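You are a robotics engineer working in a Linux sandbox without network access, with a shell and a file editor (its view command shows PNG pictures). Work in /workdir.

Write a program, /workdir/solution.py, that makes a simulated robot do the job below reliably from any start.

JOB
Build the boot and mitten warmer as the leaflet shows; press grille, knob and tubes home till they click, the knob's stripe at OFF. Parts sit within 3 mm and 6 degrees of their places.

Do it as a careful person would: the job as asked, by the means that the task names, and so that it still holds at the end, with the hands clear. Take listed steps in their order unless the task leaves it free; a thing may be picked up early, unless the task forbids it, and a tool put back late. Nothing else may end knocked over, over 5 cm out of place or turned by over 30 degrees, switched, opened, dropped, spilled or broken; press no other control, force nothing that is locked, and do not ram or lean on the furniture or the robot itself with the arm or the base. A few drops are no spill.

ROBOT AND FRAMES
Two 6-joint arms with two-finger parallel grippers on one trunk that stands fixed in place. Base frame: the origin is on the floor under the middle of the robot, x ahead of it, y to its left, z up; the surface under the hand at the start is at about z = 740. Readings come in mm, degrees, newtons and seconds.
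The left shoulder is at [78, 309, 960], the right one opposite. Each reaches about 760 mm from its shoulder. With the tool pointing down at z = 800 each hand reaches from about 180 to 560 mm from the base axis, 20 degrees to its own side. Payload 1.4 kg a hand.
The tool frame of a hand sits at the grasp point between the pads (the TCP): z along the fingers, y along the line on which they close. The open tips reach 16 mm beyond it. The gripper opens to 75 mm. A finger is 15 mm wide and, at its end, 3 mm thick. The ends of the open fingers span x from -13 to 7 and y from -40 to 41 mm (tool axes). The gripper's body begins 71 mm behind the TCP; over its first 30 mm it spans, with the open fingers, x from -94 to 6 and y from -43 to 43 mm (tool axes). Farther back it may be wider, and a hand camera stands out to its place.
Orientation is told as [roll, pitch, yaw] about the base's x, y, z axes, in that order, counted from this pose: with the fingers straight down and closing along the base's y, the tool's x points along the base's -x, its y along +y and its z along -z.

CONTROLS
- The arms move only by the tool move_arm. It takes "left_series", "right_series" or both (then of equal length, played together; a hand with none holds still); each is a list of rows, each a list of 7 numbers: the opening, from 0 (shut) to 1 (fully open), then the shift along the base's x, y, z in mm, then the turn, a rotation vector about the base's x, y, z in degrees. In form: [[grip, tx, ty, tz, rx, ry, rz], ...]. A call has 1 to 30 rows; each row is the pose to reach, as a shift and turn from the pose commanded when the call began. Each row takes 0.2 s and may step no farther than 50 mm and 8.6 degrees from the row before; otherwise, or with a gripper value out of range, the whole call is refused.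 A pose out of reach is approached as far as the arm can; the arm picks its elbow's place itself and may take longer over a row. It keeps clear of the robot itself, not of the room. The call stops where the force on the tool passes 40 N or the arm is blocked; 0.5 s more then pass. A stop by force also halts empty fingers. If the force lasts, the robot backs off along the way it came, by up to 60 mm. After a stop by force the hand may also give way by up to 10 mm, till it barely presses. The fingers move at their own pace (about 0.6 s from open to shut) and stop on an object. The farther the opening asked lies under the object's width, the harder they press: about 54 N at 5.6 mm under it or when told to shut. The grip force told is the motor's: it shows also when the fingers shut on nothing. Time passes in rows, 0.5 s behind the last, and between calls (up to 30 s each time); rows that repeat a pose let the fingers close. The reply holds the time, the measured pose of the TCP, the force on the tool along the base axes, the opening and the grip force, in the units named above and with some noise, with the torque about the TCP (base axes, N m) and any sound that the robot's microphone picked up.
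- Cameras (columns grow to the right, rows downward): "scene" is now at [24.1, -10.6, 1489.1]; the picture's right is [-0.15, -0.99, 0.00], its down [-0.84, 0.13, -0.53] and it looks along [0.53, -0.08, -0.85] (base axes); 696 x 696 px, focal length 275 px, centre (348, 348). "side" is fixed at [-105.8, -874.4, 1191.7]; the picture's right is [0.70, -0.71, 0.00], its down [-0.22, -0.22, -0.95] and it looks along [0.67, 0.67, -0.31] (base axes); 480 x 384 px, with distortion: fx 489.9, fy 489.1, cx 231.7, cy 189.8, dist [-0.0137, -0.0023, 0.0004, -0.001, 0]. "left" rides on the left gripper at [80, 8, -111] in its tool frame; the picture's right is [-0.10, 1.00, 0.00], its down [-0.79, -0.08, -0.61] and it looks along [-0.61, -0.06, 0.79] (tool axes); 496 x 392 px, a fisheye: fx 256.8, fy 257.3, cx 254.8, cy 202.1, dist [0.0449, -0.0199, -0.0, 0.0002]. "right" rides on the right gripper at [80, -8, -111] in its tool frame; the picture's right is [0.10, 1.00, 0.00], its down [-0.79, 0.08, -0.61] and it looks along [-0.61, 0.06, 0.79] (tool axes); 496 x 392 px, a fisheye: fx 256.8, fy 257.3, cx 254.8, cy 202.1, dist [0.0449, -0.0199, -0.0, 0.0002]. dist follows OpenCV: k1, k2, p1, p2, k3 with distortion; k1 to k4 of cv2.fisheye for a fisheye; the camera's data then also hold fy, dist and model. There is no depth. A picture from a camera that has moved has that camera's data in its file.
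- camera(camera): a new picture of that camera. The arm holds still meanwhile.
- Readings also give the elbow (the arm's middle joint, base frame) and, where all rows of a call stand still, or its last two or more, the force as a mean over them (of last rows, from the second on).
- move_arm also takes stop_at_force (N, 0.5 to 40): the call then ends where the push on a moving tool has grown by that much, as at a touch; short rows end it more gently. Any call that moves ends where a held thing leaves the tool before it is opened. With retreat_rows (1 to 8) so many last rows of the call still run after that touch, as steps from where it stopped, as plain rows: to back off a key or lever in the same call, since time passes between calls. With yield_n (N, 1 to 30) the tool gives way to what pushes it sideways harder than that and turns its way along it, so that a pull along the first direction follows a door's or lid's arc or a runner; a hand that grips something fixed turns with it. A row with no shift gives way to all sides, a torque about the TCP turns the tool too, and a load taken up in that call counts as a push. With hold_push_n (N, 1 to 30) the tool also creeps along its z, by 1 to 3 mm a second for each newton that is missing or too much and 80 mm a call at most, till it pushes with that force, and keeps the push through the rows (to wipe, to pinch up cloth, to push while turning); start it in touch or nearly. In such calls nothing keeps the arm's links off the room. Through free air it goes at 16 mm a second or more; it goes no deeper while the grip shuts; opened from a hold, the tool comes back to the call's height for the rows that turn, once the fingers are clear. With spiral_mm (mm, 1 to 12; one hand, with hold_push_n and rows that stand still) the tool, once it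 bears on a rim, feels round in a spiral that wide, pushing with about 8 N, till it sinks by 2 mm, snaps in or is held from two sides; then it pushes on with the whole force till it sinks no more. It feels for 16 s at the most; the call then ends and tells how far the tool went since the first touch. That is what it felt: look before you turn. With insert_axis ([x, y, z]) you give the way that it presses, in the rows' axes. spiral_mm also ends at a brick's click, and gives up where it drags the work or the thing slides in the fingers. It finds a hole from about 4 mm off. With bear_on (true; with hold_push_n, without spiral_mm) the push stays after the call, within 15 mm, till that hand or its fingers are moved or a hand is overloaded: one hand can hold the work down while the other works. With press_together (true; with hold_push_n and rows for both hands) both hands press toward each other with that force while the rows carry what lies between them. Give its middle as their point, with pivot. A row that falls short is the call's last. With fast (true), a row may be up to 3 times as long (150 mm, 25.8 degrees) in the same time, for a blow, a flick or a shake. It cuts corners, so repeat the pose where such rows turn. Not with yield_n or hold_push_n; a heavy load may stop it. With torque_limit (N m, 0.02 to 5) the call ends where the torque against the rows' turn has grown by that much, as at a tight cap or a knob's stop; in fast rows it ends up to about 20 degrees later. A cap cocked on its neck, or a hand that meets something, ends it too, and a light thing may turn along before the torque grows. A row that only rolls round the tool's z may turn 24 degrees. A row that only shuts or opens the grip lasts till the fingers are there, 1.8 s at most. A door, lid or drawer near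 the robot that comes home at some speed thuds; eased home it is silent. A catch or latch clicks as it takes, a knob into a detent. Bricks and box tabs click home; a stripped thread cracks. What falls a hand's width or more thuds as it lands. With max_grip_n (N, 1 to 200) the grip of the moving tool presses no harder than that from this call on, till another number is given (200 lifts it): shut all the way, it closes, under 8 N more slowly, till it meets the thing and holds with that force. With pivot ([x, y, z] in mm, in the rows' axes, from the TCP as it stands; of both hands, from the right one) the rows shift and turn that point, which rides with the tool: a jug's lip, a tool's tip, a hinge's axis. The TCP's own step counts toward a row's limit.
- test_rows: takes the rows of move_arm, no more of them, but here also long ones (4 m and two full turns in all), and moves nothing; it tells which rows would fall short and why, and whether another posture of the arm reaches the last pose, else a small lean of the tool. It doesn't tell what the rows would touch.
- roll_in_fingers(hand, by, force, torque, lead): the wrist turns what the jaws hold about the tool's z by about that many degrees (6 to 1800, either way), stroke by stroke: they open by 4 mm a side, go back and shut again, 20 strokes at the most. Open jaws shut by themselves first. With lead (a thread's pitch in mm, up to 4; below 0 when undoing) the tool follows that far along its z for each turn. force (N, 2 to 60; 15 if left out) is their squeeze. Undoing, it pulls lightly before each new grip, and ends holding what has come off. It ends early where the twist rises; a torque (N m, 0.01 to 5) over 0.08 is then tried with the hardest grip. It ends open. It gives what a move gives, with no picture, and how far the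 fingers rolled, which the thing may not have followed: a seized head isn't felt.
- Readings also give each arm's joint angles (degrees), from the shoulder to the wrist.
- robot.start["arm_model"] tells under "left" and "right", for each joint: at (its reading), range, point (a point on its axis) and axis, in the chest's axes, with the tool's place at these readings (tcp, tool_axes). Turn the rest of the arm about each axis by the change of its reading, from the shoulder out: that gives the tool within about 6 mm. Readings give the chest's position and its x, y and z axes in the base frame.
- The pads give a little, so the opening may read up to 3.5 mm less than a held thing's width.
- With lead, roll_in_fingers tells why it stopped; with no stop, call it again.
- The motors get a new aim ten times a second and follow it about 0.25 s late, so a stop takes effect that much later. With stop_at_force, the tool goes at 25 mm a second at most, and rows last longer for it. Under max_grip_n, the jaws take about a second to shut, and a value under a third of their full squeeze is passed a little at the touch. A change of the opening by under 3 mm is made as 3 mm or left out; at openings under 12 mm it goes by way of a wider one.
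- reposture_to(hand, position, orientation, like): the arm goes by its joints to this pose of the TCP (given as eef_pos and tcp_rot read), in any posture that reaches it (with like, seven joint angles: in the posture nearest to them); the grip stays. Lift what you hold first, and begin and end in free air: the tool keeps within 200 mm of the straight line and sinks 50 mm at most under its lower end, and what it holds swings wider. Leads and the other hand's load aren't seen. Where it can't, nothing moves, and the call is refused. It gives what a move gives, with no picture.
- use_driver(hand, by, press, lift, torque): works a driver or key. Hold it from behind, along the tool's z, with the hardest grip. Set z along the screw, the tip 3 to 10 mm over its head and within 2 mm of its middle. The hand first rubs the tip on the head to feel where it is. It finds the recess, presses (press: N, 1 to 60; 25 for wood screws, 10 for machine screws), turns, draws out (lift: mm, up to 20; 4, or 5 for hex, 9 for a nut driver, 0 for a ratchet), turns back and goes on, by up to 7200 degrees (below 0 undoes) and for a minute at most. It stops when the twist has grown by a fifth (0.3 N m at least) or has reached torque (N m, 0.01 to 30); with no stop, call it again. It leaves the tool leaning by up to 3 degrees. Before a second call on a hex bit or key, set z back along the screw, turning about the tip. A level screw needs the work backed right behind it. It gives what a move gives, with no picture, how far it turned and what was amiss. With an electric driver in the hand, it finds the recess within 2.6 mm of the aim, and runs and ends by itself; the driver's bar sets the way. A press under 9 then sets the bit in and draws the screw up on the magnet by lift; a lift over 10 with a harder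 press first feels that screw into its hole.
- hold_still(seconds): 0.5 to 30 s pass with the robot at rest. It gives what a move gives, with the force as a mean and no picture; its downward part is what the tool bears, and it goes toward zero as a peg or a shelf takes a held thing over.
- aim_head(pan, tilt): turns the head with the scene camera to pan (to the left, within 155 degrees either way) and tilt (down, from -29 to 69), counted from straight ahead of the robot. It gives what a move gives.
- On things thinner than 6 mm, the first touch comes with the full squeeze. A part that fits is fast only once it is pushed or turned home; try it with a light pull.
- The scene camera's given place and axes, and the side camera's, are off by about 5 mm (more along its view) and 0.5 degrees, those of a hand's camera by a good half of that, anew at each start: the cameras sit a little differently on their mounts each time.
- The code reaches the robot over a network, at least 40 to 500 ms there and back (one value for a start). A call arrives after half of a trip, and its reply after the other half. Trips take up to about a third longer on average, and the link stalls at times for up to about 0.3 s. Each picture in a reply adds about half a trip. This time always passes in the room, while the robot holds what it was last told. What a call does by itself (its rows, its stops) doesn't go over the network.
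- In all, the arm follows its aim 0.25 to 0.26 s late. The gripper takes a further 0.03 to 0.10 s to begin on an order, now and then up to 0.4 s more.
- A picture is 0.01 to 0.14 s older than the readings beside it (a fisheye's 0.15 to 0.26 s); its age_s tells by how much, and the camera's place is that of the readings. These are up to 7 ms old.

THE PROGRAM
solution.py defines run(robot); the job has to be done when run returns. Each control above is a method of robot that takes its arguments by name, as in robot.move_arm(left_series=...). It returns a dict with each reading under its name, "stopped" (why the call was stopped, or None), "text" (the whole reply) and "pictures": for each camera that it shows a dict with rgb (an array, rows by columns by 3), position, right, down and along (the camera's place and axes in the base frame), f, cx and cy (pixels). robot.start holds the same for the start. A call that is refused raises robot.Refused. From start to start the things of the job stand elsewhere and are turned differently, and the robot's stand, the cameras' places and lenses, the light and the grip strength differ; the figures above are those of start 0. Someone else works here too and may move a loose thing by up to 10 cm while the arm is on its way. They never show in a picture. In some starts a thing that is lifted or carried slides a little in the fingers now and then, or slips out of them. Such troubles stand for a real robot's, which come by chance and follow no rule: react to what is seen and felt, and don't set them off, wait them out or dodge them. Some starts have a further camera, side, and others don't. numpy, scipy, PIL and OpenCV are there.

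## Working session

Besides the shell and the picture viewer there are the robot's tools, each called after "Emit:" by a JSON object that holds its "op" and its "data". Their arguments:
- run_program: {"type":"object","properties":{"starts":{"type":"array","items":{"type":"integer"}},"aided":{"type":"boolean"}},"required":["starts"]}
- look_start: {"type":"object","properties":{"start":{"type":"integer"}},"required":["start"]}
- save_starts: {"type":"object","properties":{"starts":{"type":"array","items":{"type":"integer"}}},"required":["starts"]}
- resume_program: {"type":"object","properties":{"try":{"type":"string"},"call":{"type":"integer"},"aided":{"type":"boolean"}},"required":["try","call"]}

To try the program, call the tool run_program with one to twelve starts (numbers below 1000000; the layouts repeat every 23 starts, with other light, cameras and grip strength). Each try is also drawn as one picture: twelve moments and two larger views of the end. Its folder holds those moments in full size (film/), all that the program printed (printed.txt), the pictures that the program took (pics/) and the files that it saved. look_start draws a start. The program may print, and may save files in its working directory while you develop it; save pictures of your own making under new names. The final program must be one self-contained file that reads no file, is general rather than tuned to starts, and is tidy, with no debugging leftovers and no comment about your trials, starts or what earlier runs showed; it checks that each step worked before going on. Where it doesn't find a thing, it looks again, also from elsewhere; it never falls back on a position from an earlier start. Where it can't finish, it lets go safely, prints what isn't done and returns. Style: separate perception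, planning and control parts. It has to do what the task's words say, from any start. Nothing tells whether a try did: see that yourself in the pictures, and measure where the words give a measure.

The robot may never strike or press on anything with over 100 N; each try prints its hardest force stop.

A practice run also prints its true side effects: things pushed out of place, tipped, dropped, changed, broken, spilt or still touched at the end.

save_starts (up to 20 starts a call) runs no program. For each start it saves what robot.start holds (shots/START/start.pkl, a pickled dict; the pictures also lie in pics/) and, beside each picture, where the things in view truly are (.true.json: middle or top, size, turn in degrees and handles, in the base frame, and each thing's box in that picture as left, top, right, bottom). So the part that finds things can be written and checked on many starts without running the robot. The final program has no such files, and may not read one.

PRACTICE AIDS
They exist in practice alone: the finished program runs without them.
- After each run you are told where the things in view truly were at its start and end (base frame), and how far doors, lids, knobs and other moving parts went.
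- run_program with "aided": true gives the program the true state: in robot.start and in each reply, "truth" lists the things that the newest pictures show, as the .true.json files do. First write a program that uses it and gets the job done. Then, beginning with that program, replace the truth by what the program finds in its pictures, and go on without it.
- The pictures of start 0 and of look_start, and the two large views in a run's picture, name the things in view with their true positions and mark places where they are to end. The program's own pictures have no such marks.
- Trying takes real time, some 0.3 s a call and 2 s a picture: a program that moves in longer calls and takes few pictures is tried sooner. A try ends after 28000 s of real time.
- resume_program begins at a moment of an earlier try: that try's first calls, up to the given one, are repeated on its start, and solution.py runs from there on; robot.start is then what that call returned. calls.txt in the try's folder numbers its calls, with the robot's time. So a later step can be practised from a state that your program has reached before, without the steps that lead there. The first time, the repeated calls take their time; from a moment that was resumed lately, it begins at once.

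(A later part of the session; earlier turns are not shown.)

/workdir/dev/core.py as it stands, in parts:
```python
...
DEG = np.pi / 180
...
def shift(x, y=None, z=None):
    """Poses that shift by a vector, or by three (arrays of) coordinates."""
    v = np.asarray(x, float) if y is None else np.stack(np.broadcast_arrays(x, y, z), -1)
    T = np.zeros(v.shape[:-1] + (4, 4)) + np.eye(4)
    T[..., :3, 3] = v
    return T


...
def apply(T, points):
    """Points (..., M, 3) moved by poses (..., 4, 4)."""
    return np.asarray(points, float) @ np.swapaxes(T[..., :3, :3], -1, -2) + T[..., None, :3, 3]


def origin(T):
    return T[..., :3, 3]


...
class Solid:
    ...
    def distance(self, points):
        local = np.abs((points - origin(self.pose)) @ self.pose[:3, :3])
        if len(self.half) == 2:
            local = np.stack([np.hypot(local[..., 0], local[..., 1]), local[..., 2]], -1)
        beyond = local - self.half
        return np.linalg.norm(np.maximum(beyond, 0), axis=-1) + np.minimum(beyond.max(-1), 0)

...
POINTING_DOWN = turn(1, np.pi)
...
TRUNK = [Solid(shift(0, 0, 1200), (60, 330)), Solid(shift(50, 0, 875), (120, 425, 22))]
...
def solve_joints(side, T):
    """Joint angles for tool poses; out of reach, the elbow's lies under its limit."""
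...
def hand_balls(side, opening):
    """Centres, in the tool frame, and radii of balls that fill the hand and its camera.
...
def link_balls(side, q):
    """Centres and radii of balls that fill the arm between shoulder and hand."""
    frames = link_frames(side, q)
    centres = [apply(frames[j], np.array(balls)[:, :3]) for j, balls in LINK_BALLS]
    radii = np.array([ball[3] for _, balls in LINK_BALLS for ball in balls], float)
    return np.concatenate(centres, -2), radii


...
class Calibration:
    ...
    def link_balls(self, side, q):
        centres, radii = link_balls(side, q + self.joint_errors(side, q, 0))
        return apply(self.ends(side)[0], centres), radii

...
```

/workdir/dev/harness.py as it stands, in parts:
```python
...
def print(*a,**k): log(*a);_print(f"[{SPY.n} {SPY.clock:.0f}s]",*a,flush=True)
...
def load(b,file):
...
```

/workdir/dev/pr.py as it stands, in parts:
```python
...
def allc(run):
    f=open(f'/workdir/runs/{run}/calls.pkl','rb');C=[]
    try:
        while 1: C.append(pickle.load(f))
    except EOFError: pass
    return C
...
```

```bash
cd /workdir; ls runs | tail -12; cat dev/pr.py dev/rb.py dev/pb.py dev/pb2.py dev/chk.py; awk -v a=150 -v b=260 '{n=substr($0,2,3)+0; if(n>=a&&n<=b)print}' runs/028_start20/log.txt | cut -c1-220
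```

```text
024_start44
024_start55
024_start58
024_start62
025_start62
026_start62
027_start62
028_start0
028_start11
028_start18
028_start20
029_start20
from util import *
def allc(run):
    f=open(f'/workdir/runs/{run}/calls.pkl','rb');C=[]
    try:
        while 1: C.append(pickle.load(f))
    except EOFError: pass
    return C
if __name__=='__main__':
  import re
  R=[]
  for d in sorted(sum((glob.glob(f'/workdir/runs/{p}*') for p in sys.argv[1:]),[])):
    run=d.split('/')[-1];C=allc(run);prev=None
    for i,c in enumerate(C):
        if not isinstance(c[2],dict) or 'right_eef_pos' not in c[2]: continue
        if c[0]=='move_arm':
            s='right' if 'right_series' in c[1] else 'left';S=np.array(c[1][s+'_series']);r=c[2]
            moved=np.linalg.norm(np.array(r[s+'_eef_pos'])-prev[s+'_eef_pos'])
            if S[-1,0]==0 and S[-1,3]<-25 and moved<20:
                m=re.search(r'row (\d+)',r['stopped'] or '')
                k=int(m[1]) if m else 0
                R.append((np.linalg.norm(S[-1,1:4]),run,i,len(S),k,np.linalg.norm(S[:,1:4],axis=1).round(),np.linalg.norm(S[-1,4:]).round(),r.get('heard'),round(r['clock']-prev['clock'],1)))
        prev=c[2]
  for x in sorted(R,key=lambda x:x[0]): print(f"{x[0]:.0f}",*x[1:5],'rot',x[6],x[7],x[8], x[5][-6:] if x[4] else '')
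import sys,os;sys.path.insert(0,'/workdir/dev')
if os.environ.get('OLD'):
    import core_old;sys.modules['core']=core_old
import core
from util import *
def loadstate(f):
    class U(pickle.Unpickler):
        def persistent_load(s,k): return getattr(core,k,None)
    return U(open(f,'rb')).load()
def full(run):
    """replay with the parts as they were believed to be"""
    S={int(f.split('state')[-1][:-4]):f for f in glob.glob(f'/workdir/runs/{run}/state*.pkl')}
    C=calls(run);r=Stub();r.start=C[0][2];b=Builder(r)
    for n,(name,kw,rep) in enumerate(C[1:],1):
        if name=='camera':
            r.reply=rep;v=b.eyes.look(kw['camera']);yield n,b,kw['camera'],v,rep
        elif isinstance(rep,dict):
            for s in MIRROR:
                if s+'_series' in kw or kw.get('hand')==s: b.arms[s].read(rep);b.arms[s].command=b.arms[s].q
            if rep.get('heard'): b.calibration.doubt_base(1,.3)
        if n in S and b.world.base.pose is not None:
            w=loadstate(S[n])['world'];D=b.world.base.pose@inverse(w.base.pose)
            for p in w.parts+w.fixtures:
                if p.pose is not None: p.pose=D@p.pose
            b.world.parts,b.world.fixtures=w.parts,w.fixtures
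if __name__=='__main__':
    L=[];inner=core.fit_pose
    def fp(views,shape,*a,**k):
        f=inner(views,shape,*a,**k)
        if shape is BASE: L.append(f)
        return f
    core.fit_pose=fp;su=Calibration.surprise;SU=[]
    Calibration.surprise=lambda s,*a:SU.append(su(s,*a)) or SU[-1]
    for run in sys.argv[1:]:
        rows=[]
        for n,b,cam,v,rep in full(run):
            if L: rows.append((n,v.shows_base,L[-1].support,L[-1].visible,SU[-1] if SU else 0))
            L.clear();SU.clear()
        R=np.array(rows,float);print(run,len(R),'sup %.3f surprise %.2f'%(R[:,2].mean(),R[:,4].mean()),' '.join(f"[{r[0]} {'' if r[1] else 'X '}{r[2]:.2f} v{r[3]:.2f} s{r[4]:.1f}]" for r in rows if r[2]<.8 or r[4]>4.5),flush=True)
from util import *
import re,collections
O=pickle.load(open('/workdir/runs/029_start20/probe.pkl','rb'))
print(collections.Counter(re.sub(r'[0-9.]+','#',t)[:150] for w,t in O).most_common(8))
bad=[];good=[]
for way,t in O:
    m=re.findall(r'row (\d+): ([^;]*); short by ([0-9.]+) mm',t)
    k=int(m[0][0])-1 if m else len(way)
    good+=list(way[7:k])
    if m and 'body' in m[0][1] and k>7:
        d=origin(way[k-1])-origin(way[k]);bad.append(shift(unit(d)*float(m[0][2]))@way[k])
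good=np.array(good);bad=np.array(bad);print(len(good),len(bad))
pickle.dump((good,bad),open('/tmp/gb.pkl','wb'))
for T in bad[:40]:
    q=solve_joints('left',T);c,r=link_balls('left',q);g=np.array([t.distance(c)-r for t in TRUNK]);F=link_frames('left',q)
    print((q/DEG).round(),'gaps',g.min(1).round(),g.argmin(1),'wrist',origin(F[3]).round(),origin(F[4]).round(),'tcp',origin(T).round())
from util import *
good,bad=pickle.load(open('/tmp/gb.pkl','rb'))
def balls(T):
    q=solve_joints('left',T);c,r=link_balls('left',q);h,rh=hand_balls('left',75.)
    return np.concatenate([c,apply(T,h)],-2),np.r_[r,rh],q
c,r,q=balls(bad);cg,_,qg=balls(good)
g=np.array([t.distance(c)-r for t in TRUNK]);gg=np.array([t.distance(cg)-r for t in TRUNK])
print(len(r),'links',14)
for k in np.argsort(g.min((0,2)))[::3]: 
    j=g[1,k].argmin();print((q[k]/DEG).round(),g[:,k].min(1).round(),j,c[k,j].round(),r[j])
print(np.percentile(gg.min((0,2)),[0,.1,1,2,5,10,50]))
print(np.histogram(gg.min((0,2)),np.arange(-40,100,10)))
print(np.histogram(g.min((0,2)),np.arange(-40,100,10)))
"""short digest of runs: setbacks, sounds, odd fits, number of seeks, final truth check"""
import sys,re,glob
for pat in sys.argv[1:]:
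  for d in sorted(glob.glob(f'/workdir/runs/{pat}*')):
    L=open(d+'/log.txt').read().splitlines();print('==',d.split('/')[-1],L[-1][:150])
    print('   seeks',sum('seek: True' in l for l in L),'failed',sum('seek: False' in l for l in L),'circles',sum(bool(re.search(r'circ [0-9]\.',l)) for l in L),'relays',sum(l.strip().endswith('put_down') for l in L),'blocked',sum('was blocked' in l for l in L))
    for l in L:
        m=re.search(r'base True sup ([0-9.]+).*surprise ([0-9.]+)',l)
        odd=m and (float(m[1])<.7 or float(m[2])>6)
        g=re.search(r'min gap (-?\d+)',l)
        e=re.search(r'measure\w*:.*(True|sup).*ERR \[([^\]]*)\]',l)
        big=e and 'False' not in l and max(abs(float(x)) for x in e[2].split())>(4 if 'held' in l or 'seated' in l else 9)
        if odd or big or (g and int(g[1])<0) or any(k in l for k in('Setback','pop','thud','REFUSED','seek: False','press: False','Traceback','NONE','put_right','turn_to','force')) or ('TEXT' in l and 'snap' not in l): print('  ',l[:190])
[150   321]   look: left base True sup 0.98 vis 0.44 moved 0.3mm 0.2d surprise 0.9 
[150   321]   measure_held: sup 0.99 vis 0.40 moved 0.6mm 0.8d at [-18.8   0.2  24.1] ax 48.9 0.0 ERR [-0.8 -0.1  2.7] tilt est 0 true 0 
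[152   326]   steer: aim [ 0. -0.] F 3.0 h -1.0 circ 0 -> [-1.3 -1.6 -8.5] w 30.7 
[153   329]   steer: aim [-1.3 -1.6] F 3.9 h -20.0 circ 0 -> [ -0.4  -0.7 -16.1] w 30.7 
[153   329]   seek: True 
[154   334]   TEXT move_arm None snap
[154   334]   steer: aim [-0.4 -0.7] F 21.0 h -16.1 circ 0 -> [ -0.7  -1.  -17.2] w 30.7 
[154   334]   press_home: press: True 
[156   336]   let_go:  
[157   336]   look: left base True sup 0.94 vis 0.42 moved 1.6mm 0.4d surprise 2.5 
[157   336]   measure_seated: short tube True sup 0.91 vis 0.59 moved 0.6mm 0.0d lean 0.0 ERR [0.2 0.3 0.5] tilt est 0 true 0 
[157   336] supply ======== short tube (real 498s, 45 pics)
[157   336]  next_move: short tube left cost 21.4 sure False from [683. 387. 755.] lean 31 roll -23 to [360. 200. 756.] lean 24 hold -26 open 40 cpu 6s
[160   351]  look: left base False  
[160   351]  measure: short tube True sup 0.88 vis 1.00 moved 3.4mm 0.2d [680.1 386.  754.3] lean 92 ERR [-0.3  2.8 -1.7] tilt est 88 true 90 
[160   351]  measure: long tube True sup 0.94 vis 0.67 moved 1.7mm 0.5d [628.6 466.8 756.1] lean 90 ERR [-1.3  2.3  0.1] tilt est 90 true 90 
[160   351]  measure: board True sup 1.00 vis 0.41 moved 2.9mm 0.2d [540.5 467.2 752. ] lean 0  
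[160   351]  find_foot 
[160   351]   weigh_ends: -2.9 
[162   357]   look: left base False  
[162   357]   measure: short tube True sup 0.87 vis 0.77 moved 2.2mm 1.7d [680.1 384.  755. ] lean 90 ERR [-0.2  0.7 -1. ] tilt est 90 true 90 
[162   357]   measure: long tube True sup 0.86 vis 0.29 moved 1.5mm 0.1d [629.1 468.2 755.7] lean 90 ERR [-0.8  3.7 -0.3] tilt est 90 true 90 
[162   357]   measure: board None  [540.5 467.2 752. ] lean 0  
[162   357]   weigh_ends: 13.3 
[162   357]  find_foot: odds 16.2 axis [-0.6 -0.8  0. ] 
[162   357]  next_move: short tube left cost 11.9 sure True from [680. 384. 755.] lean 31 roll -8 to (-37.0, 38.0) lean 60 hold 35 open 44 
[165   364]  look: left base False  
[165   364]  measure: short tube True sup 0.94 vis 1.00 moved 3.1mm 2.0d [682.5 385.1 756.7] lean 89 ERR [2.1 1.9 0.7] tilt est 89 true 90 
[166   367] Setback: something is in the fingers' way.
[166   367] clear_hands 
[167   368] supply ======== short tube (real 532s, 48 pics)
[167   368]  next_move: short tube left cost 15.2 sure True from [682. 385. 757.] lean 32 roll -15 to (-37.0, 38.0) lean 60 hold 35 open 44 cpu 5s
[169   375]  look: left base False  
[169   375]  measure: short tube True sup 0.94 vis 1.00 moved 4.0mm 5.2d [678.9 386.6 755.9] lean 88 ERR [-0.5  2.4 -0.1] tilt est 88 true 90 
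[169   375]  measure: long tube True sup 0.94 vis 0.69 moved 0.8mm 0.5d [629.  467.4 755.6] lean 89 ERR [-0.9  2.9 -0.4] tilt est 89 true 90 
[169   375]  measure: board True sup 0.98 vis 0.39 moved 0.4mm 0.0d [540.6 467.5 752. ] lean 0  
[169   375]  next_move: short tube left cost 22.2 sure False from [679. 387. 756.] lean 31 roll -23 to [360.   0. 756.] lean 24 hold 26 open 40 cpu 10s
[169   375]  route: left 26 min gap 2 
[172   390]  look: left base False  
[172   390]  measure: short tube True sup 0.89 vis 1.00 moved 2.8mm 14.7d [676.4 385.4 756.3] lean 88 ERR [-2.9  1.2  0.3] tilt est 88 true 90 
[174   395]  grip: width 30.7 at [-22.7  -0.   23.2] ax 66.2 -0.0 
[176   397]  look: left base False  
[176   397]  measure_held: sup 0.93 vis 0.77 moved 1.0mm 0.8d at [-23.6  -0.5  23.1] ax 66.5 0.7 ERR [-2.5  0.9  0.3] tilt est 88 true 89 
[176   397]  put_down 
[176   397]   route: left 144 min gap 18 
[178   403]   look: left base False  
[178   403]   measure_held: sup 0.89 vis 0.79 moved 0.9mm 0.6d at [-23.4  -0.1  23.8] ax 66.3 0.6 ERR [-0.  -0.5  1.2] tilt est 90 true 91 
[183   412]   let_go:  
[183   412] supply ======== short tube (real 595s, 52 pics)
[183   412]  next_move: short tube left cost 4.3 sure True from [360.  -0. 756.] lean 48 roll 0 to (-37.0, 38.0) lean 42 hold 24 open 44 
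[185   417]  look: left base True sup 1.00 vis 0.25 moved 1.2mm 0.1d surprise 1.2 
[185   417]  measure: short tube True sup 0.97 vis 1.00 moved 8.9mm 1.3d [362.2   7.4 751.5] lean 89 ERR [ 2.2 -2.3 -4.5] tilt est 89 true 90 
[185   417]  measure: mitten nozzle True sup 1.00 vis 0.40 moved 0.8mm 0.1d [ 417.5 -103.9  779.2] lean 0 ERR [ 2.2 -1.3  0.2] tilt est 0 true 0 
[185   417]  next_move: short tube left cost 8.2 sure True from [362.   7. 751.] lean 47 roll 0 to (-37.0, 38.0) lean 42 hold 35 open 44 
[188   424]  look: left base False  
[188   424]  measure: short tube True sup 0.96 vis 1.00 moved 7.0mm 0.2d [357.9   8.2 757. ] lean 90 ERR [-2.1 -1.6  1. ] tilt est 90 true 90 
[189   426] Setback: something is in the fingers' way.
[189   426] clear_hands 
[190   428] supply ======== short tube (real 610s, 54 pics)
[190   428]  next_move: short tube left cost 5.7 sure True from [358.   8. 757.] lean 54 roll 0 to (-37.0, 38.0) lean 36 hold 0 open 44 
[190   428]  route: left 59 min gap -8 
[193   434]  look: left base True sup 0.98 vis 0.29 moved 0.4mm 0.3d surprise 1.1 
[193   434]  measure: short tube True sup 0.96 vis 1.00 moved 2.9mm 0.2d [360.4   9.  755.9] lean 90 ERR [ 0.3 -0.5 -0.1] tilt est 90 true 90 
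[193   434]  measure: mitten nozzle True sup 0.97 vis 0.60 moved 0.2mm 0.1d [ 417.5 -104.   779.4] lean 0 ERR [ 2.1 -1.2  0.4] tilt est 0 true 0 
[193   434]  next_move: short tube left cost 5.9 sure True from [360.   9. 756.] lean 54 roll 0 to (-37.0, 38.0) lean 36 hold 0 open 44 
[196   442]  look: left base False  
[196   442]  measure: short tube True sup 0.97 vis 1.00 moved 2.6mm 0.3d [358.4   8.  757.2] lean 89 ERR [-1.7 -1.5  1.2] tilt est 89 true 90 
[197   446] Setback: something is in the fingers' way.
[197   446] clear_hands 
[198   447] supply ======== short tube (real 629s, 56 pics)
[198   447]  next_move: short tube left cost 8.1 sure True from [358.   8. 757.] lean 35 roll 0 to (-37.0, 38.0) lean 54 hold 35 open 44 
[200   451]  look: left base True sup 0.99 vis 0.29 moved 0.6mm 0.2d surprise 1.2 
[200   451]  measure: short tube True sup 0.97 vis 1.00 moved 2.4mm 0.4d [360.1   9.1 756. ] lean 89 ERR [ 0.1 -0.3 -0. ] tilt est 89 true 90 
[200   451]  measure: mitten nozzle True sup 0.98 vis 0.69 moved 1.5mm 0.4d [ 416.8 -103.1  780.3] lean 0 ERR [ 1.4 -0.2  1.3] tilt est 0 true 0 
[200   451]  next_move: short tube left cost 8.6 sure True from [360.   9. 756.] lean 35 roll 0 to (-37.0, 38.0) lean 54 hold 35 open 44 
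[200   451]  route: left 48 min gap 3 
[203   460]  look: left base False  
[203   460]  measure: short tube True sup 0.94 vis 1.00 moved 2.2mm 0.8d [358.5   8.5 757.4] lean 89 ERR [-1.5 -0.9  1.4] tilt est 89 true 90 
[204   463] Setback: something is in the fingers' way.
[204   463] clear_hands 
[205   465] supply ======== short tube (real 647s, 58 pics)
[205   465]  next_move: short tube left cost 10.3 sure True from [358.   9. 757.] lean 53 roll 0 to (-37.0, 38.0) lean 36 hold 0 open 44 cpu 3s
[205   465]  route: left 48 min gap -5 
[208   474]  look: left base True sup 1.00 vis 0.29 moved 0.2mm 0.2d surprise 0.8 
[208   474]  measure: short tube True sup 0.96 vis 1.00 moved 2.9mm 3.7d [360.7   8.9 755.5] lean 89 ERR [ 0.7 -0.5 -0.5] tilt est 89 true 90 
[208   474]  measure: mitten nozzle True sup 1.00 vis 0.58 moved 1.3mm 0.7d [ 416.5 -102.6  781.4] lean 0 ERR [1.1 0.4 2.4] tilt est 0 true 0 
[208   474]  next_move: short tube left cost 10.5 sure True from [361.   9. 756.] lean 53 roll 0 to (-37.0, 38.0) lean 36 hold 0 open 44 
[211   484]  look: left base False  
[211   484]  measure: short tube True sup 0.96 vis 1.00 moved 2.4mm 7.6d [358.8   8.7 757.1] lean 89 ERR [-1.2 -0.7  1.1] tilt est 89 true 90 
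[212   487] Setback: something is in the fingers' way.
[212   487] clear_hands 
[213   489] supply ======== short tube (real 673s, 60 pics)
[213   489]  next_move: short tube left cost 10.3 sure True from [359.   9. 757.] lean 1 roll 0 to [360. 100. 756.] lean 0 hold 0 open 44 cpu 3s
[215   495]  look: left base False  
[215   495]  measure: short tube True sup 0.93 vis 1.00 moved 2.1mm 3.5d [360.7   8.8 756.4] lean 89 ERR [ 0.7 -0.5  0.4] tilt est 89 true 90 
[215   495]  measure: mitten nozzle True sup 0.91 vis 1.00 moved 2.9mm 0.7d [ 418.  -104.   779.4] lean 0 ERR [ 2.6 -1.   0.4] tilt est 0 true 0 
[215   495]  next_move: short tube left cost 10.5 sure True from [361.   9. 756.] lean 5 roll 0 to [360. 100. 756.] lean 6 hold 0 open 44 cpu 3s
[218   503]  look: left base True sup 0.93 vis 0.44 moved 0.9mm 0.2d surprise 1.7 
[218   503]  measure: short tube True sup 0.91 vis 1.00 moved 0.6mm 4.1d [361.1   8.9 755.9] lean 88 ERR [ 1.  -0.6 -0.1] tilt est 88 true 90 
[219   506] Setback: something is in the fingers' way.
[219   506] clear_hands 
[220   508] supply ======== short tube (real 695s, 62 pics)
[220   508]  next_move: short tube left cost 12.4 sure True from [361.   9. 756.] lean 2 roll 0 to [360. 100. 756.] lean 0 hold 35 open 44 cpu 4s
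[222   514]  look: left base True sup 0.99 vis 0.22 moved 1.4mm 0.1d surprise 1.7 
[222   514]  measure: short tube True sup 0.93 vis 1.00 moved 1.2mm 8.0d [361.3   9.  754.7] lean 88 ERR [ 1.  -0.3 -1.3] tilt est 88 true 90 
[222   514]  measure: mitten nozzle True sup 0.97 vis 1.00 moved 0.9mm 4.0d [ 417.6 -104.1  780.2] lean 1 ERR [ 1.9 -1.1  1.2] tilt est 1 true 0 
[222   514]  next_move: short tube left cost 12.6 sure True from [361.   9. 755.] lean 2 roll 0 to [360. 100. 756.] lean 0 hold 35 open 44 cpu 4s
[224   520] Setback: the arm fell short of its way.
[224   520] clear_hands 
[224   520] supply ======== short tube (real 713s, 63 pics)
[224   520]  next_move: short tube left cost 13.5 sure True from [361.   9. 755.] lean 34 roll 0 to (-37.0, 38.0) lean 54 hold 35 open 44 
[226   524]  look: left base True sup 0.98 vis 0.30 moved 1.1mm 0.3d surprise 1.7 
[226   524]  measure: short tube True sup 0.97 vis 1.00 moved 2.3mm 2.9d [361.8   7.7 753. ] lean 89 ERR [ 1.6 -1.6 -3. ] tilt est 89 true 90 
[226   524]  measure: mitten nozzle True sup 0.93 vis 0.34 moved 1.1mm 1.3d [ 417.5 -104.3  779.1] lean 1 ERR [ 1.8 -1.3  0.1] tilt est 1 true 0 
[226   524]  next_move: short tube left cost 15.2 sure True from [362.   8. 753.] lean 35 roll 0 to (-37.0, 38.0) lean 54 hold 35 open 44 cpu 8s
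[229   540]  look: left base False  
[229   540]  measure: short tube True sup 0.95 vis 1.00 moved 5.2mm 10.8d [358.9   8.4 757.2] lean 89 ERR [-1.4 -0.8  1.2] tilt est 89 true 90 
[231   545]  grip: width 30.7 at [-26.7  -0.   29.3] ax 54.0 0.0 
[233   547]  look: left base False  
[233   547]  measure_held: sup 0.86 vis 0.69 moved 1.0mm 1.0d at [-27.4  -0.4  29.8] ax 54.8 0.6 ERR [-0.7 -1.1  1.9] tilt est 90 true 90 
[233   547]  fit 
[233   547]   route: left 111 min gap -1 
[234   550]   TEXT move_arm stopped in row 8 (left hand): the held thing left the tool; the commanded pose is now the measured one None
[235   551] Setback: stopped in row 8 (left hand): the held thing left the tool; the commanded pose is now the measured one.
[235   551] clear_hands 
[236   552] supply ======== short tube (real 753s, 66 pics)
[236   552]  survey 
[236   552]   route: left 105 min gap 24 
[238   556]   look: scene base True sup 0.99 vis 0.80 moved 1.1mm 0.3d surprise 2.2 
[238   556]   find: short tube [379.9  70.7 757.9] lean 91 ERR [ 0.1 -1.1  1.9] tilt est 89 true 90 
[238   556]  survey: lost: [] 
[238   556]  next_move: short tube left cost 10.6 sure True from [380.  71. 758.] lean 11 roll 0 to [360. 280. 756.] lean 12 hold 0 open 44 
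[240   562]  look: left base True sup 0.99 vis 0.37 moved 1.7mm 0.2d surprise 2.5 
[240   562]  measure: short tube True sup 0.99 vis 1.00 moved 1.7mm 1.0d [380.1  70.6 756.2] lean 92 ERR [ 0.3 -1.2  0.2] tilt est 88 true 90 
[240   562]  find_foot 
[240   562]   weigh_ends: -0.1 
[242   569]   look: left base False  
[242   569]   measure: short tube True sup 0.97 vis 1.00 moved 1.8mm 1.8d [380.1  69.8 754.6] lean 90 ERR [ 0.3 -2.  -1.4] tilt est 90 true 90 
[242   569]   weigh_ends: 14.7 
[242   569]  find_foot: odds 14.8 axis [-1.  -0.2 -0. ] 
[242   569]  next_move: short tube left cost 6.5 sure True from [380.  70. 755.] lean 48 roll 0 to (-37.0, 38.0) lean 42 hold 0 open 44 
[245   576]  look: left base False  
[245   576]  measure: short tube True sup 0.92 vis 1.00 moved 3.2mm 0.6d [378.5  70.1 757.4] lean 90 ERR [-1.3 -1.7  1.4] tilt est 90 true 90 
[247   581]  grip: width 30.4 at [-0.3  0.   8.5] ax 42.0 -0.0 
[249   583]  look: left base False  
[249   583]  measure_held: sup 0.92 vis 0.76 moved 1.2mm 0.6d at [0.6 0.2 7.7] ax 42.6 0.1 ERR [-2.1 -2.2  1.4] tilt est 90 true 90 
[249   583]  fit 
[249   583]   route: left 142 min gap 12 
[252   591]   look: left base True sup 0.90 vis 0.37 moved 1.7mm 0.8d surprise 3.1 
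[252   591]   measure_held: sup 0.92 vis 0.65 moved 0.7mm 1.0d at [0.4 0.  8.6] ax 43.1 0.2 ERR [-0.2  1.1  1. ] tilt est 1 true 1 
[254   596]   steer: aim [0. 0.] F 3.0 h -1.0 circ 0 -> [  0.3   2.5 -10.5] w 30.4 
[255   599]   steer: aim [0.3 2.5] F 3.9 h -20.0 circ 0 -> [  1.3  -0.1 -16.4] w 30.4 
[255   599]   seek: True 
[256   603]   TEXT move_arm None snap
[256   603]   steer: aim [ 1.3 -0.1] F 21.0 h -16.4 circ 0 -> [  0.2  -0.4 -18.2] w 30.4 
[256   603]   press_home: press: True 
[258   606]   let_go:  
[259   606]   look: left base True sup 0.85 vis 0.41 moved 1.0mm 0.5d surprise 2.5 
[259   606]   measure_seated: short tube True sup 0.99 vis 0.67 moved 0.9mm 0.2d lean 0.2 ERR [-0.1 -0.1  0.9] tilt est 0 true 0 
[259   606] supply ======== mitten nozzle (real 839s, 73 pics)
[259   606]  next_move: mitten nozzle left cost 3.0 sure True from [ 418. -104.  779.] lean 26 roll -0 to (-37.0, 38.0) lean 25 hold -11 open 46 
[259   606]  route: left 144 min gap 21 
```

```bash
cd /workdir/dev; cat util.py | head -40; cat > t1.py <<'E'
from pr import *
C=allc('028_start20')
for n in (187,189):
    print(n,C[n][0]);print(np.array(C[n][1]['left_series']).round(1));print(C[n][2]['text'][:1500])
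r=C[189][2]
pose=shift(r['left_eef_pos']);pose[:3,:3]=Rotation.from_euler('xyz',r['left_tcp_rot'],True).as_matrix();T=pose@POINTING_DOWN
q=solve_joints('left',T);print(q/DEG)
c,rr=link_balls('left',q);h,rh=hand_balls('left',50.);h=apply(T,h)
for t in TRUNK:
    g=t.distance(c)-rr;print('link',g.min(),g.argmin(),c[g.argmin()]);g=t.distance(h)-rh;print('hand',g.min(),g.argmin(),h[g.argmin()])
print(c.round())
print(r['right_eef_pos'],r['right_elbow'],r['right_joint angles'])
E
PYTHONPATH=. python t1.py; cat k5.py
```

```text
import sys,os,pickle,json,glob,time
sys.path.insert(0,'/workdir/dev')
from core import *
np.set_printoptions(precision=2,suppress=True,linewidth=220)
def truth(i):
    th={}
    for f in glob.glob(f'/workdir/shots/{i}/pics/*.true.json'):
        for t in json.load(open(f))['things']: th[(t['name'],tuple(t['centre']))]=t
    return list(th.values())
def tpose(t):
    T=shift(t['centre'])@turn(2,t['yaw']*DEG)
    return T@turn(0,t["tilt"]*DEG) if t['tilt'] else T
def told(c):
    T=shift(c['position']);T[:3,:3]=Rotation.from_matrix(np.array([c['right'],c['down'],c['along']]).T).as_matrix();return T
def rq(r,side): return np.radians(np.array(r[side+'_joint angles'])[[0,1,3,4,5,6]])
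def start(i): return pickle.load(open(f'/workdir/shots/{i}/start.pkl','rb'))
def oldlog(f):
    log=pickle.load(open(f,'rb'));last=None;out=[];prev=None
    for kind,side,p,R,r in log:
        if kind in('move','start'): prev=last;last=r
        else: out.append((side,r['pictures'][side],last,prev))
    return out
def canvas(view,S=2,gamma=.75):
    im=(255*(np.clip(view.rgb,0,255)/255.)**gamma).astype(np.uint8)[:,:,::-1].copy()
    return cv2.resize(im,None,fx=S,fy=S,interpolation=cv2.INTER_CUBIC)
def dots(im,view,P,col,S=2,r=0):
    for u in view.pixels(P):
        if abs(u).max()<3000: cv2.circle(im,tuple(int(v) for v in np.round((u+.5)*S-.5)),r,col,-1)
def tile(ims,cols,out):
    h=max(i.shape[0] for i in ims);w=max(i.shape[1] for i in ims)
    S=np.zeros((h*((len(ims)+cols-1)//cols),w*cols,3),np.uint8)
    for k,i in enumerate(ims): S[k//cols*h:k//cols*h+i.shape[0],k%cols*w:k%cols*w+i.shape[1]]=i
    cv2.imwrite(out,S)
SH={'fan impeller':IMPELLER,'fan grille':GRILLE,'timer knob':KNOB,'charcoal cartridge':CARTRIDGE,'short air tube':SHORT_TUBE,'long air tube':LONG_TUBE,'mitten nozzle':MITTEN,'boot nozzle':BOOT,'blower base':BASE,'tube board':TUBE_BOARD,'nozzle rack':NOZZLE_RACK}
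def tshape(t):
    s=SH[t['name']];T=tpose(t)
    if isinstance(s,Block): T[2,3]=s.top
    return s,T
def calls(run):
    f=open(f'/workdir/runs/{run}/calls.pkl','rb');out=[]
def build(self):
    self.survey()
    arm=self.arms['left'];out=[]
    rng=np.random.default_rng(0)
    T0=shift(340,60,960)@tool_pose(0,30*DEG)
    self.travel(arm,solve_joints('left',T0))
    T0=forward('left',arm.command)
    n=0
    while n<700:
        T=shift(rng.uniform(250,480),rng.uniform(-200,400),750)@tool_pose(rng.uniform(-110,110)*DEG,rng.uniform(-30,75)*DEG)
        Ts=shift(0,0,np.arange(200,-1,-20.))@T
        q=solve_joints('left',Ts);ok=joint_margin(q)>0
        if ok.sum()<6: continue
        Ts,q=Ts[ok],q[ok]
        g=clearance(*link_balls('left',q),TRUNK,200.)
        if g.min()>75 or g[0]<20: continue
        way=np.concatenate([forward('left',np.linspace(arm.command,q[0],9)[1:-1]),Ts])
        d=difference(T0,way)
        r=self.robot.robot.test_rows(left_series=np.c_[np.ones(len(d)),d[:,:3],d[:,3:]/DEG].tolist())
        out.append((way,r['text']));n+=1
        if n<6: print(r['text'])
    pickle.dump(out,open('probe.pkl','wb'))
Builder.build=buildTraceback (most recent call last):
  File "/workdir/dev/t1.py", line 1, in <module>
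    from pr import *
  File "/workdir/dev/pr.py", line 1, in <module>
    from util import *
  File "/workdir/dev/util.py", line 3, in <module>
    from core import *
  File "/workdir/dev/core.py", line 13, in <module>
    import cv2
ModuleNotFoundError: No module named 'cv2'
```

```bash
cd /workdir/dev; echo $PYTHONPATH; which python; python t1.py
```

```text
/bin/python
187 move_arm
[[ 0.7 -0.8 -1.5 -1.2  0.2 -0.2  0.2]
 [ 0.7  2.1  2.3  1.1 -0.4  0.1  0.1]
 [ 0.7 -0.8 -1.5 -1.2  0.2 -0.2  0.2]
 [ 0.7  1.6  1.6  0.7 -0.3  0.1  0.1]
 [ 0.7  0.2 -0.2 -0.4  0.  -0.1  0.2]
 [ 0.7  0.7  0.4 -0.  -0.1 -0.   0.2]]
clock: 424.3
left_eef_pos: [326.9, 13.6, 783.5]
left_tcp_rot: [3.1, -45.1, -1.4]
left_force: [0.1, 1.4, 0.4]
left_torque: [0.0, 0.01, 0.0]
left_width: 52.7
left_gripper_force: 0.1
left_joint angles: [58.4, 29.1, 0.0, 124.2, 0.9, 128.5, 49.1]
left_elbow: [138.0, 174.1, 1191.0]
right_eef_pos: [213.1, -517.0, 1030.1]
right_tcp_rot: [0.1, -9.9, -54.6]
right_force: [-0.6, 0.7, 0.7]
right_torque: [-0.01, -0.04, 0.01]
right_width: 42.5
right_gripper_force: 0.0
right_joint angles: [-54.9, 0.1, 0.0, 92.1, 77.9, 89.8, -0.2]
right_elbow: [71.9, -316.9, 1223.9]
left joints allow a turn about the tool's z of: [140.0, -70.0]
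chest position: [-0.0, -0.1, 960.1]
chest axes: [[1.0, 0.0, 0.0], [0.0, 1.0, 0.0], [0.0, 0.0, 1.0]]
head pan, tilt: [6.2, 56.1]
189 move_arm
[[  0.7  -3.2  -1.7  -2.9   0.3  -0.1   0. ]
 [  0.7  -2.1   2.2  -2.3  -0.3   0.1  -0.1]
 [  0.7  -6.8  -1.4  -6.4   0.3  -0.2  -0. ]
 [  0.7  -3.9   2.3  -7.4  -0.3   0.1  -0.2]
 [  0.7  -6.9  -1.4 -13.1   0.3  -0.1  -0. ]
 [  0.7  -4.    2.3 -14.   -0.3   0.1  -0.2]
 [  0.7  -7.   -1.4 -19.9   0.3  -0.1  -0. ]
 [  0.7  -4.1   2.2 -20.7  -0.3   0.1  -0.2]
 [  0.7  -7.1  -1.3 -26.6   0.3  -0.1  -0. ]
 [  0.7  -4.2   2.2 -24.   -0.3   0.1  -0.2]
 [  0.7  -6.6  -0.8 -26.2   0.2  -0.1  -0.1]
 [  0.7  -5.2   1.  -24.9  -0.1   0.1  -0.1]
 [  0.7  -5.7   0.4 -25.3   0.    0.   -0.1]]
clock: 426.1
left_eef_pos: [323.8, 14.9, 780.4]
left_tcp_rot: [2.7, -45.2, -1.4]
left_force: [0.6, -1.4, 0.2]
left_torque: [0.09, 0.04, 0.04]
left_width: 52.7
left_gripper_force: 0.1
left_joint angles: [58.7, 29.2, 0.0, 125.4, -0.5, 128.5, 49.3]
left_elbow: [137.0, 172.9, 1191.2]
left hand out of reach, approached as far as the arm can: row 3 (row 3: the arm would meet the robot's body; short by 4.0 mm and 0.0 degrees)
right_eef_pos: [213.1, -517.0, 1030.1]
right_tcp_rot: [0.1, -9.9, -54.6]
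right_force: [0.2, -0.5, 0.1]
right_torque: [0.01, 0.0, 0.0]
right_width: 42.5
right_gripper_force: 0.1
right_joint angles: [-54.9, 0.1, 0.0, 92.1, 77.9, 89.8, -0.2]
right_elbow: [71.9, -316.9, 1223.9]
left joints allow a turn about the tool's z of: [130.0, -70.0]
chest position: [-0.0, -0.1, 960.1]
chest axes: [[1.0, 0.0, 0.0], [0.0, 1.0, 0.0], [0.0, 0.0, 1.0]]
head pan, tilt: [6.2, 56.1]
[ 58.71  29.11 125.44  -0.55 128.46  49.23]
link 102.85874811595372 3 [ 137.11  173.15 1190.65]
hand 122.79661239640166 113 [174.73  14.99 809.45]
link 31.898839014296684 13 [236.77   9.19 928.67]
hand 32.226697199223075 110 [197.01  20.38 821.85]
[[  93.  245. 1039.]
 [ 108.  221. 1091.]
 [ 123.  196. 1143.]
 [ 137.  173. 1191.]
 [ 165.  127. 1205.]
 [ 176.  109. 1160.]
 [ 187.   90. 1115.]
 [ 199.   72. 1070.]
 [ 209.   55. 1029.]
 [ 220.   37.  995.]
 [ 266.  -38.  956.]
 [ 249.  -11.  961.]
 [ 228.   24.  964.]
 [ 237.    9.  929.]]
[213.1, -517.0, 1030.1] [71.9, -316.9, 1223.9] [-54.9, 0.1, 0.0, 92.1, 77.9, 89.8, -0.2]
```

```bash
cd /workdir/dev; cat > t2.py <<'E'
from util import *
import re,collections
O=pickle.load(open('/workdir/runs/029_start20/probe.pkl','rb'))
def balls(T):
    q=solve_joints('left',T);c,r=link_balls('left',q);h,rh=hand_balls('left',75.)
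    return np.concatenate([c,apply(T,h)],-2),np.r_[r,rh],q
good,bad=pickle.load(open('/tmp/gb.pkl','rb'))
c,r,q=balls(bad);cg,_,qg=balls(good)
g=np.array([t.distance(c)-r for t in TRUNK]);gg=np.array([t.distance(cg)-r for t in TRUNK])
for k in np.argsort(-g.min((0,2)))[:40]: 
    j=g[1,k].argmin();print((q[k]/DEG).round(),g[:,k].min(1).round(),j-14,c[k,j].round(),r[j],'tcp',origin(bad[k]).round())
print(np.histogram(gg.min((0,2)),np.arange(-40,100,10)))
print(np.histogram(g.min((0,2)),np.arange(-40,100,10)))
h,rh=hand_balls('left',75.);print(len(h));print(np.c_[np.arange(len(h)),h,rh][92:].round())
E
python t2.py
```

```text
[  1. -20. 141.  44.  90.   0.] [183.  69.] 112 [140. 301. 974.] 7.5 tcp [253. 297. 892.]
[ 62.  41. 100.  18. 122.  55.] [80. 22.] 117 [178. -54. 825.] 7.5 tcp [320. -72. 774.]
[ 39.  -1. 156. -18. 102.  12.] [169.  -3.] 113 [174. 187. 854.] 7.5 tcp [311. 130. 821.]
[ -6. -26. 171. -20.  80.  -7.] [174.  -5.] 113 [173. 323. 859.] 7.5 tcp [323. 306. 855.]
[ -3. -12. 156.  31.  70. 106.] [181.  -6.] 37 [176. 291. 870.] 12.0 tcp [253. 213. 841.]
[  2. -38. 171.  -1.  51. -30.] [197.  -6.] 113 [172. 323. 863.] 7.5 tcp [269. 207. 868.]
[ 57.  22. 118.  29. 131.  72.] [104.  -7.] 115 [171.   7. 860.] 7.5 tcp [316.  40. 834.]
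[ 64.  30. 107.   9. 115.  32.] [84. -8.] 111 [170. -31. 863.] 7.5 tcp [304. -96. 835.]
[-35. -21. 160.  -2.  51. -34.] [140.  -8.] 113 [170. 417. 877.] 7.5 tcp [316. 376. 874.]
[  3. -38. 169.   3.  56. -28.] [200.  -8.] 113 [169. 324. 875.] 7.5 tcp [275. 215. 872.]
[ 58.   6. 143. -14.  97.   7.] [104.  -8.] 111 [169. 110. 862.] 7.5 tcp [268.  -4. 848.]
[-14. -18. 160.   7.  61. -40.] [168.  -9.] 111 [169. 385. 863.] 7.5 tcp [290. 299. 834.]
[-29. -25. 160.  14.  42. -52.] [139.  -9.] 113 [169. 404. 875.] 7.5 tcp [289. 312. 871.]
[ -3. -24. 163.  12.  59. -44.] [178.  -9.] 111 [169. 365. 863.] 7.5 tcp [265. 251. 836.]
[ 30. -12. 155.  11. 130.  52.] [178. -10.] 115 [168. 184. 861.] 7.5 tcp [303. 249. 846.]
[ 67.  15. 130. -18. 113.  16.] [ 70. -11.] 113 [167.  12. 878.] 7.5 tcp [283. -85. 881.]
[ 51. -20. 164. -26. 125.  17.] [132. -11.] 113 [167. 158. 878.] 7.5 tcp [311. 123. 908.]
[ 56.  39. 103.  30.  95.  33.] [100. -12.] 111 [165.  26. 864.] 7.5 tcp [268. -21. 763.]
[ 71.  18. 125. -19. 134.  25.] [ 53. -13.] 113 [164. -31. 879.] 7.5 tcp [302. -89. 906.]
[ 38.   2. 150.   0.  92.   3.] [174. -14.] 111 [164. 216. 865.] 7.5 tcp [277. 135. 804.]
[-19.  -3. 154.   6.  73. -34.] [192. -14.] 111 [164. 402. 864.] 7.5 tcp [295. 357. 804.]
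[ 69.  53.  68.  33. 110.  35.] [ 48. -14.] 111 [ 163. -124.  864.] 7.5 tcp [ 286. -197.  814.]
[ 43.  27. 127.  24.  95.  76.] [ 99. -15.] 115 [163.  35. 865.] 7.5 tcp [258.  79. 756.]
[ 67.  42.  84.  70. 132. 112.] [ 64. -15.] 115 [ 163. -107.  863.] 7.5 tcp [287. -24. 842.]
[ 71.  22. 119. -16. 112.  15.] [ 56. -16.] 113 [162. -32. 877.] 7.5 tcp [ 268. -141.  880.]
[ 29. -31. 161.  21. 149.  57.] [187. -16.] 117 [162. 224. 878.] 7.5 tcp [278. 320. 895.]
[ 48. -18. 162. -20. 104.   9.] [145. -17.] 113 [161. 178. 877.] 7.5 tcp [289.  97. 880.]
[ 25. -13. 158.  -2. 107.  22.] [197. -17.] 111 [161. 217. 865.] 7.5 tcp [309. 221. 834.]
[ 66.  28. 107.  14. 126.  44.] [ 76. -17.] 111 [160. -48. 865.] 7.5 tcp [307. -83. 850.]
[58. 47. 92. 41. 92. 88.] [ 93. -17.] 115 [ 160. -110.  869.] 7.5 tcp [251. -75. 754.]
[ 53.  28. 114.  27. 109.  63.] [ 93. -18.] 115 [160.  10. 866.] 7.5 tcp [290.  19. 789.]
[ 41.  -8. 148.  37. 139.  86.] [149. -18.] 115 [159. 147. 864.] 7.5 tcp [272. 247. 857.]
[ 59.  20. 118.  54. 134. 107.] [ 91. -18.] 115 [158.   8. 864.] 7.5 tcp [278.  98. 846.]
[ 67.  -6. 154. -34. 141.  20.] [ 72. -19.] 113 [159.  81. 878.] 7.5 tcp [299.  46. 926.]
[61. 43. 91. 34. 99. 38.] [ 82. -19.] 111 [158. -29. 871.] 7.5 tcp [269. -78. 779.]
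[ 64.  42.  91.  29. 101.  31.] [ 73. -19.] 111 [158. -35. 870.] 7.5 tcp [ 268. -106.  793.]
[ 63.  28. 106.  51. 132.  98.] [ 92. -19.] 115 [157. -40. 865.] 7.5 tcp [289.  28. 839.]
[ 73.  56.  55.  54. 138.  71.] [ 31. -20.] 115 [ 157. -175.  866.] 7.5 tcp [ 309. -177.  860.]
[ 52.  46. 146. -76. 130.  17.] [115. -20.] -5 [195. 129. 893.] 45.0 tcp [377.  55. 765.]
[ 23. -26. 166.  -7. 106.  14.] [198. -20.] 113 [157. 241. 877.] 7.5 tcp [308. 233. 859.]
(array([   4,  101,  100,  170,  249,  295,  399,  500,  550,  811,  961, 1092,  873]), array([-40, -30, -20, -10,   0,  10,  20,  30,  40,  50,  60,  70,  80,  90]))
(array([ 5, 78, 22, 13,  0,  0,  1,  0,  0,  0,  1,  0,  0]), array([-40, -30, -20, -10,   0,  10,  20,  30,  40,  50,  60,  70,  80,  90]))
119
[[  92.  -57.   11.  -80.   13.]
 [  93.  -57.   32.  -80.   13.]
 [  94.  -31.  -32.  -80.   13.]
 [  95.  -31.  -11.  -80.   13.]
 [  96.  -31.   11.  -80.   13.]
 [  97.  -31.   32.  -80.   13.]
 [  98.   -5.  -32.  -80.   13.]
 [  99.   -5.  -11.  -80.   13.]
 [ 100.   -5.   11.  -80.   13.]
 [ 101.   -5.   32.  -80.   13.]
 [ 102.  -44.    0. -105.   32.]
 [ 103.  -44.    0. -130.   32.]
 [ 104.  -44.    0. -155.   32.]
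 [ 105.  -84.    0. -100.   20.]
 [ 106.   -4.    8. -119.    9.]
 [ 107.   12.    8. -119.    9.]
 [ 108.   28.    8. -119.    9.]
 [ 109.   44.    8. -119.    9.]
 [ 110.   60.    8. -119.    9.]
 [ 111.   94.    3. -119.    8.]
 [ 112.   87.    3. -109.    8.]
 [ 113.   84.    2. -126.    8.]
 [ 114.   77.    2. -117.    8.]
 [ 115.   93.   15. -119.    8.]
 [ 116.   85.   15. -109.    8.]
 [ 117.   83.   14. -126.    8.]
 [ 118.   76.   14. -117.    8.]]
```

```bash
cd /workdir/dev; cat >> t2.py <<'E'
print('----')
P=cg[:,14+106:].reshape(-1,3)
for y0,y1 in ((-200,-100),(-100,-50),(-50,0),(0,50),(50,100),(100,200),(200,300),(300,450)):
    row=[]
    for z0,z1 in ((740,800),(800,830),(830,853),(853,897),(897,930),(930,1000)):
        m=(P[:,1]>y0)&(P[:,1]<y1)&(P[:,2]>z0)&(P[:,2]<z1)
        row.append(P[m,0].min() if m.any() else np.nan)
    print(y0,y1,np.round(row))
E
python t2.py | sed -n '/----/,$p'
```

```text
----
-200 -100 [177. 177. 176. 126. 126. 126.]
-100 -50 [177. 174. 174. 107. 107. 107.]
-50 0 [179. 176. 176. 140. 140. 140.]
0 50 [176. 176. 176. 124. 124. 124.]
50 100 [179. 179. 179. 136. 136. 136.]
100 200 [175. 175. 173. 109. 109. 112.]
200 300 [176. 176. 175. 114. 114. 118.]
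300 450 [174. 174. 173. 110. 110. 110.]
```

```bash
cd /workdir/dev; cat > t3.py <<'E'
from pr import *
import collections
K=collections.Counter()
for d in sorted(glob.glob('/workdir/runs/02[0-8]*')+glob.glob('/workdir/runs/01[5-9]*')):
    run=d.split('/')[-1]
    try: C=allc(run)
    except Exception as e: print(run,e);continue
    for i,c in enumerate(C):
        if isinstance(c[2],dict):
            for k in c[2]:
                K[k]+=1
                if 'reach' in k: print(run,i,c[0],len(c[1].get('left_series',c[1].get('right_series',[]))),k[:10],c[2][k])
print(K)
E
python t3.py
```

```text
028_start20 189 move_arm 13 left hand  row 3 (row 3: the arm would meet the robot's body; short by 4.0 mm and 0.0 degrees)
Counter({'stopped': 6176, 'text': 6176, 'truth': 6176, 'pictures': 6176, 'clock': 4559, 'left_eef_pos': 4559, 'left_tcp_rot': 4559, 'left_force': 4559, 'left_torque': 4559, 'left_width': 4559, 'left_gripper_force': 4559, 'left_joint angles': 4559, 'left_elbow': 4559, 'right_eef_pos': 4559, 'right_tcp_rot': 4559, 'right_force': 4559, 'right_torque': 4559, 'right_width': 4559, 'right_gripper_force': 4559, 'right_joint angles': 4559, 'right_elbow': 4559, 'chest position': 4559, 'chest axes': 4559, 'head pan, tilt': 4559, "left joints allow a turn about the tool's z of": 2332, "right joints allow a turn about the tool's z of": 2148, 'taken': 1624, 'stops so far': 1471, 'left_mean force': 537, 'right_mean force': 537, 'heard': 87, 'arm_model': 31, 'stopped in row 12 (right hand)': 21, 'stopped in row 12 (left hand)': 14, 'stopped in row 11 (right hand)': 4, 'stopped in row 10 (right hand)': 3, 'stopped in row 11 (left hand)': 2, 'stopped in row 9 (right hand)': 2, 'left hand out of reach, approached as far as the arm can': 1, 'stopped in row 8 (left hand)': 1})
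```

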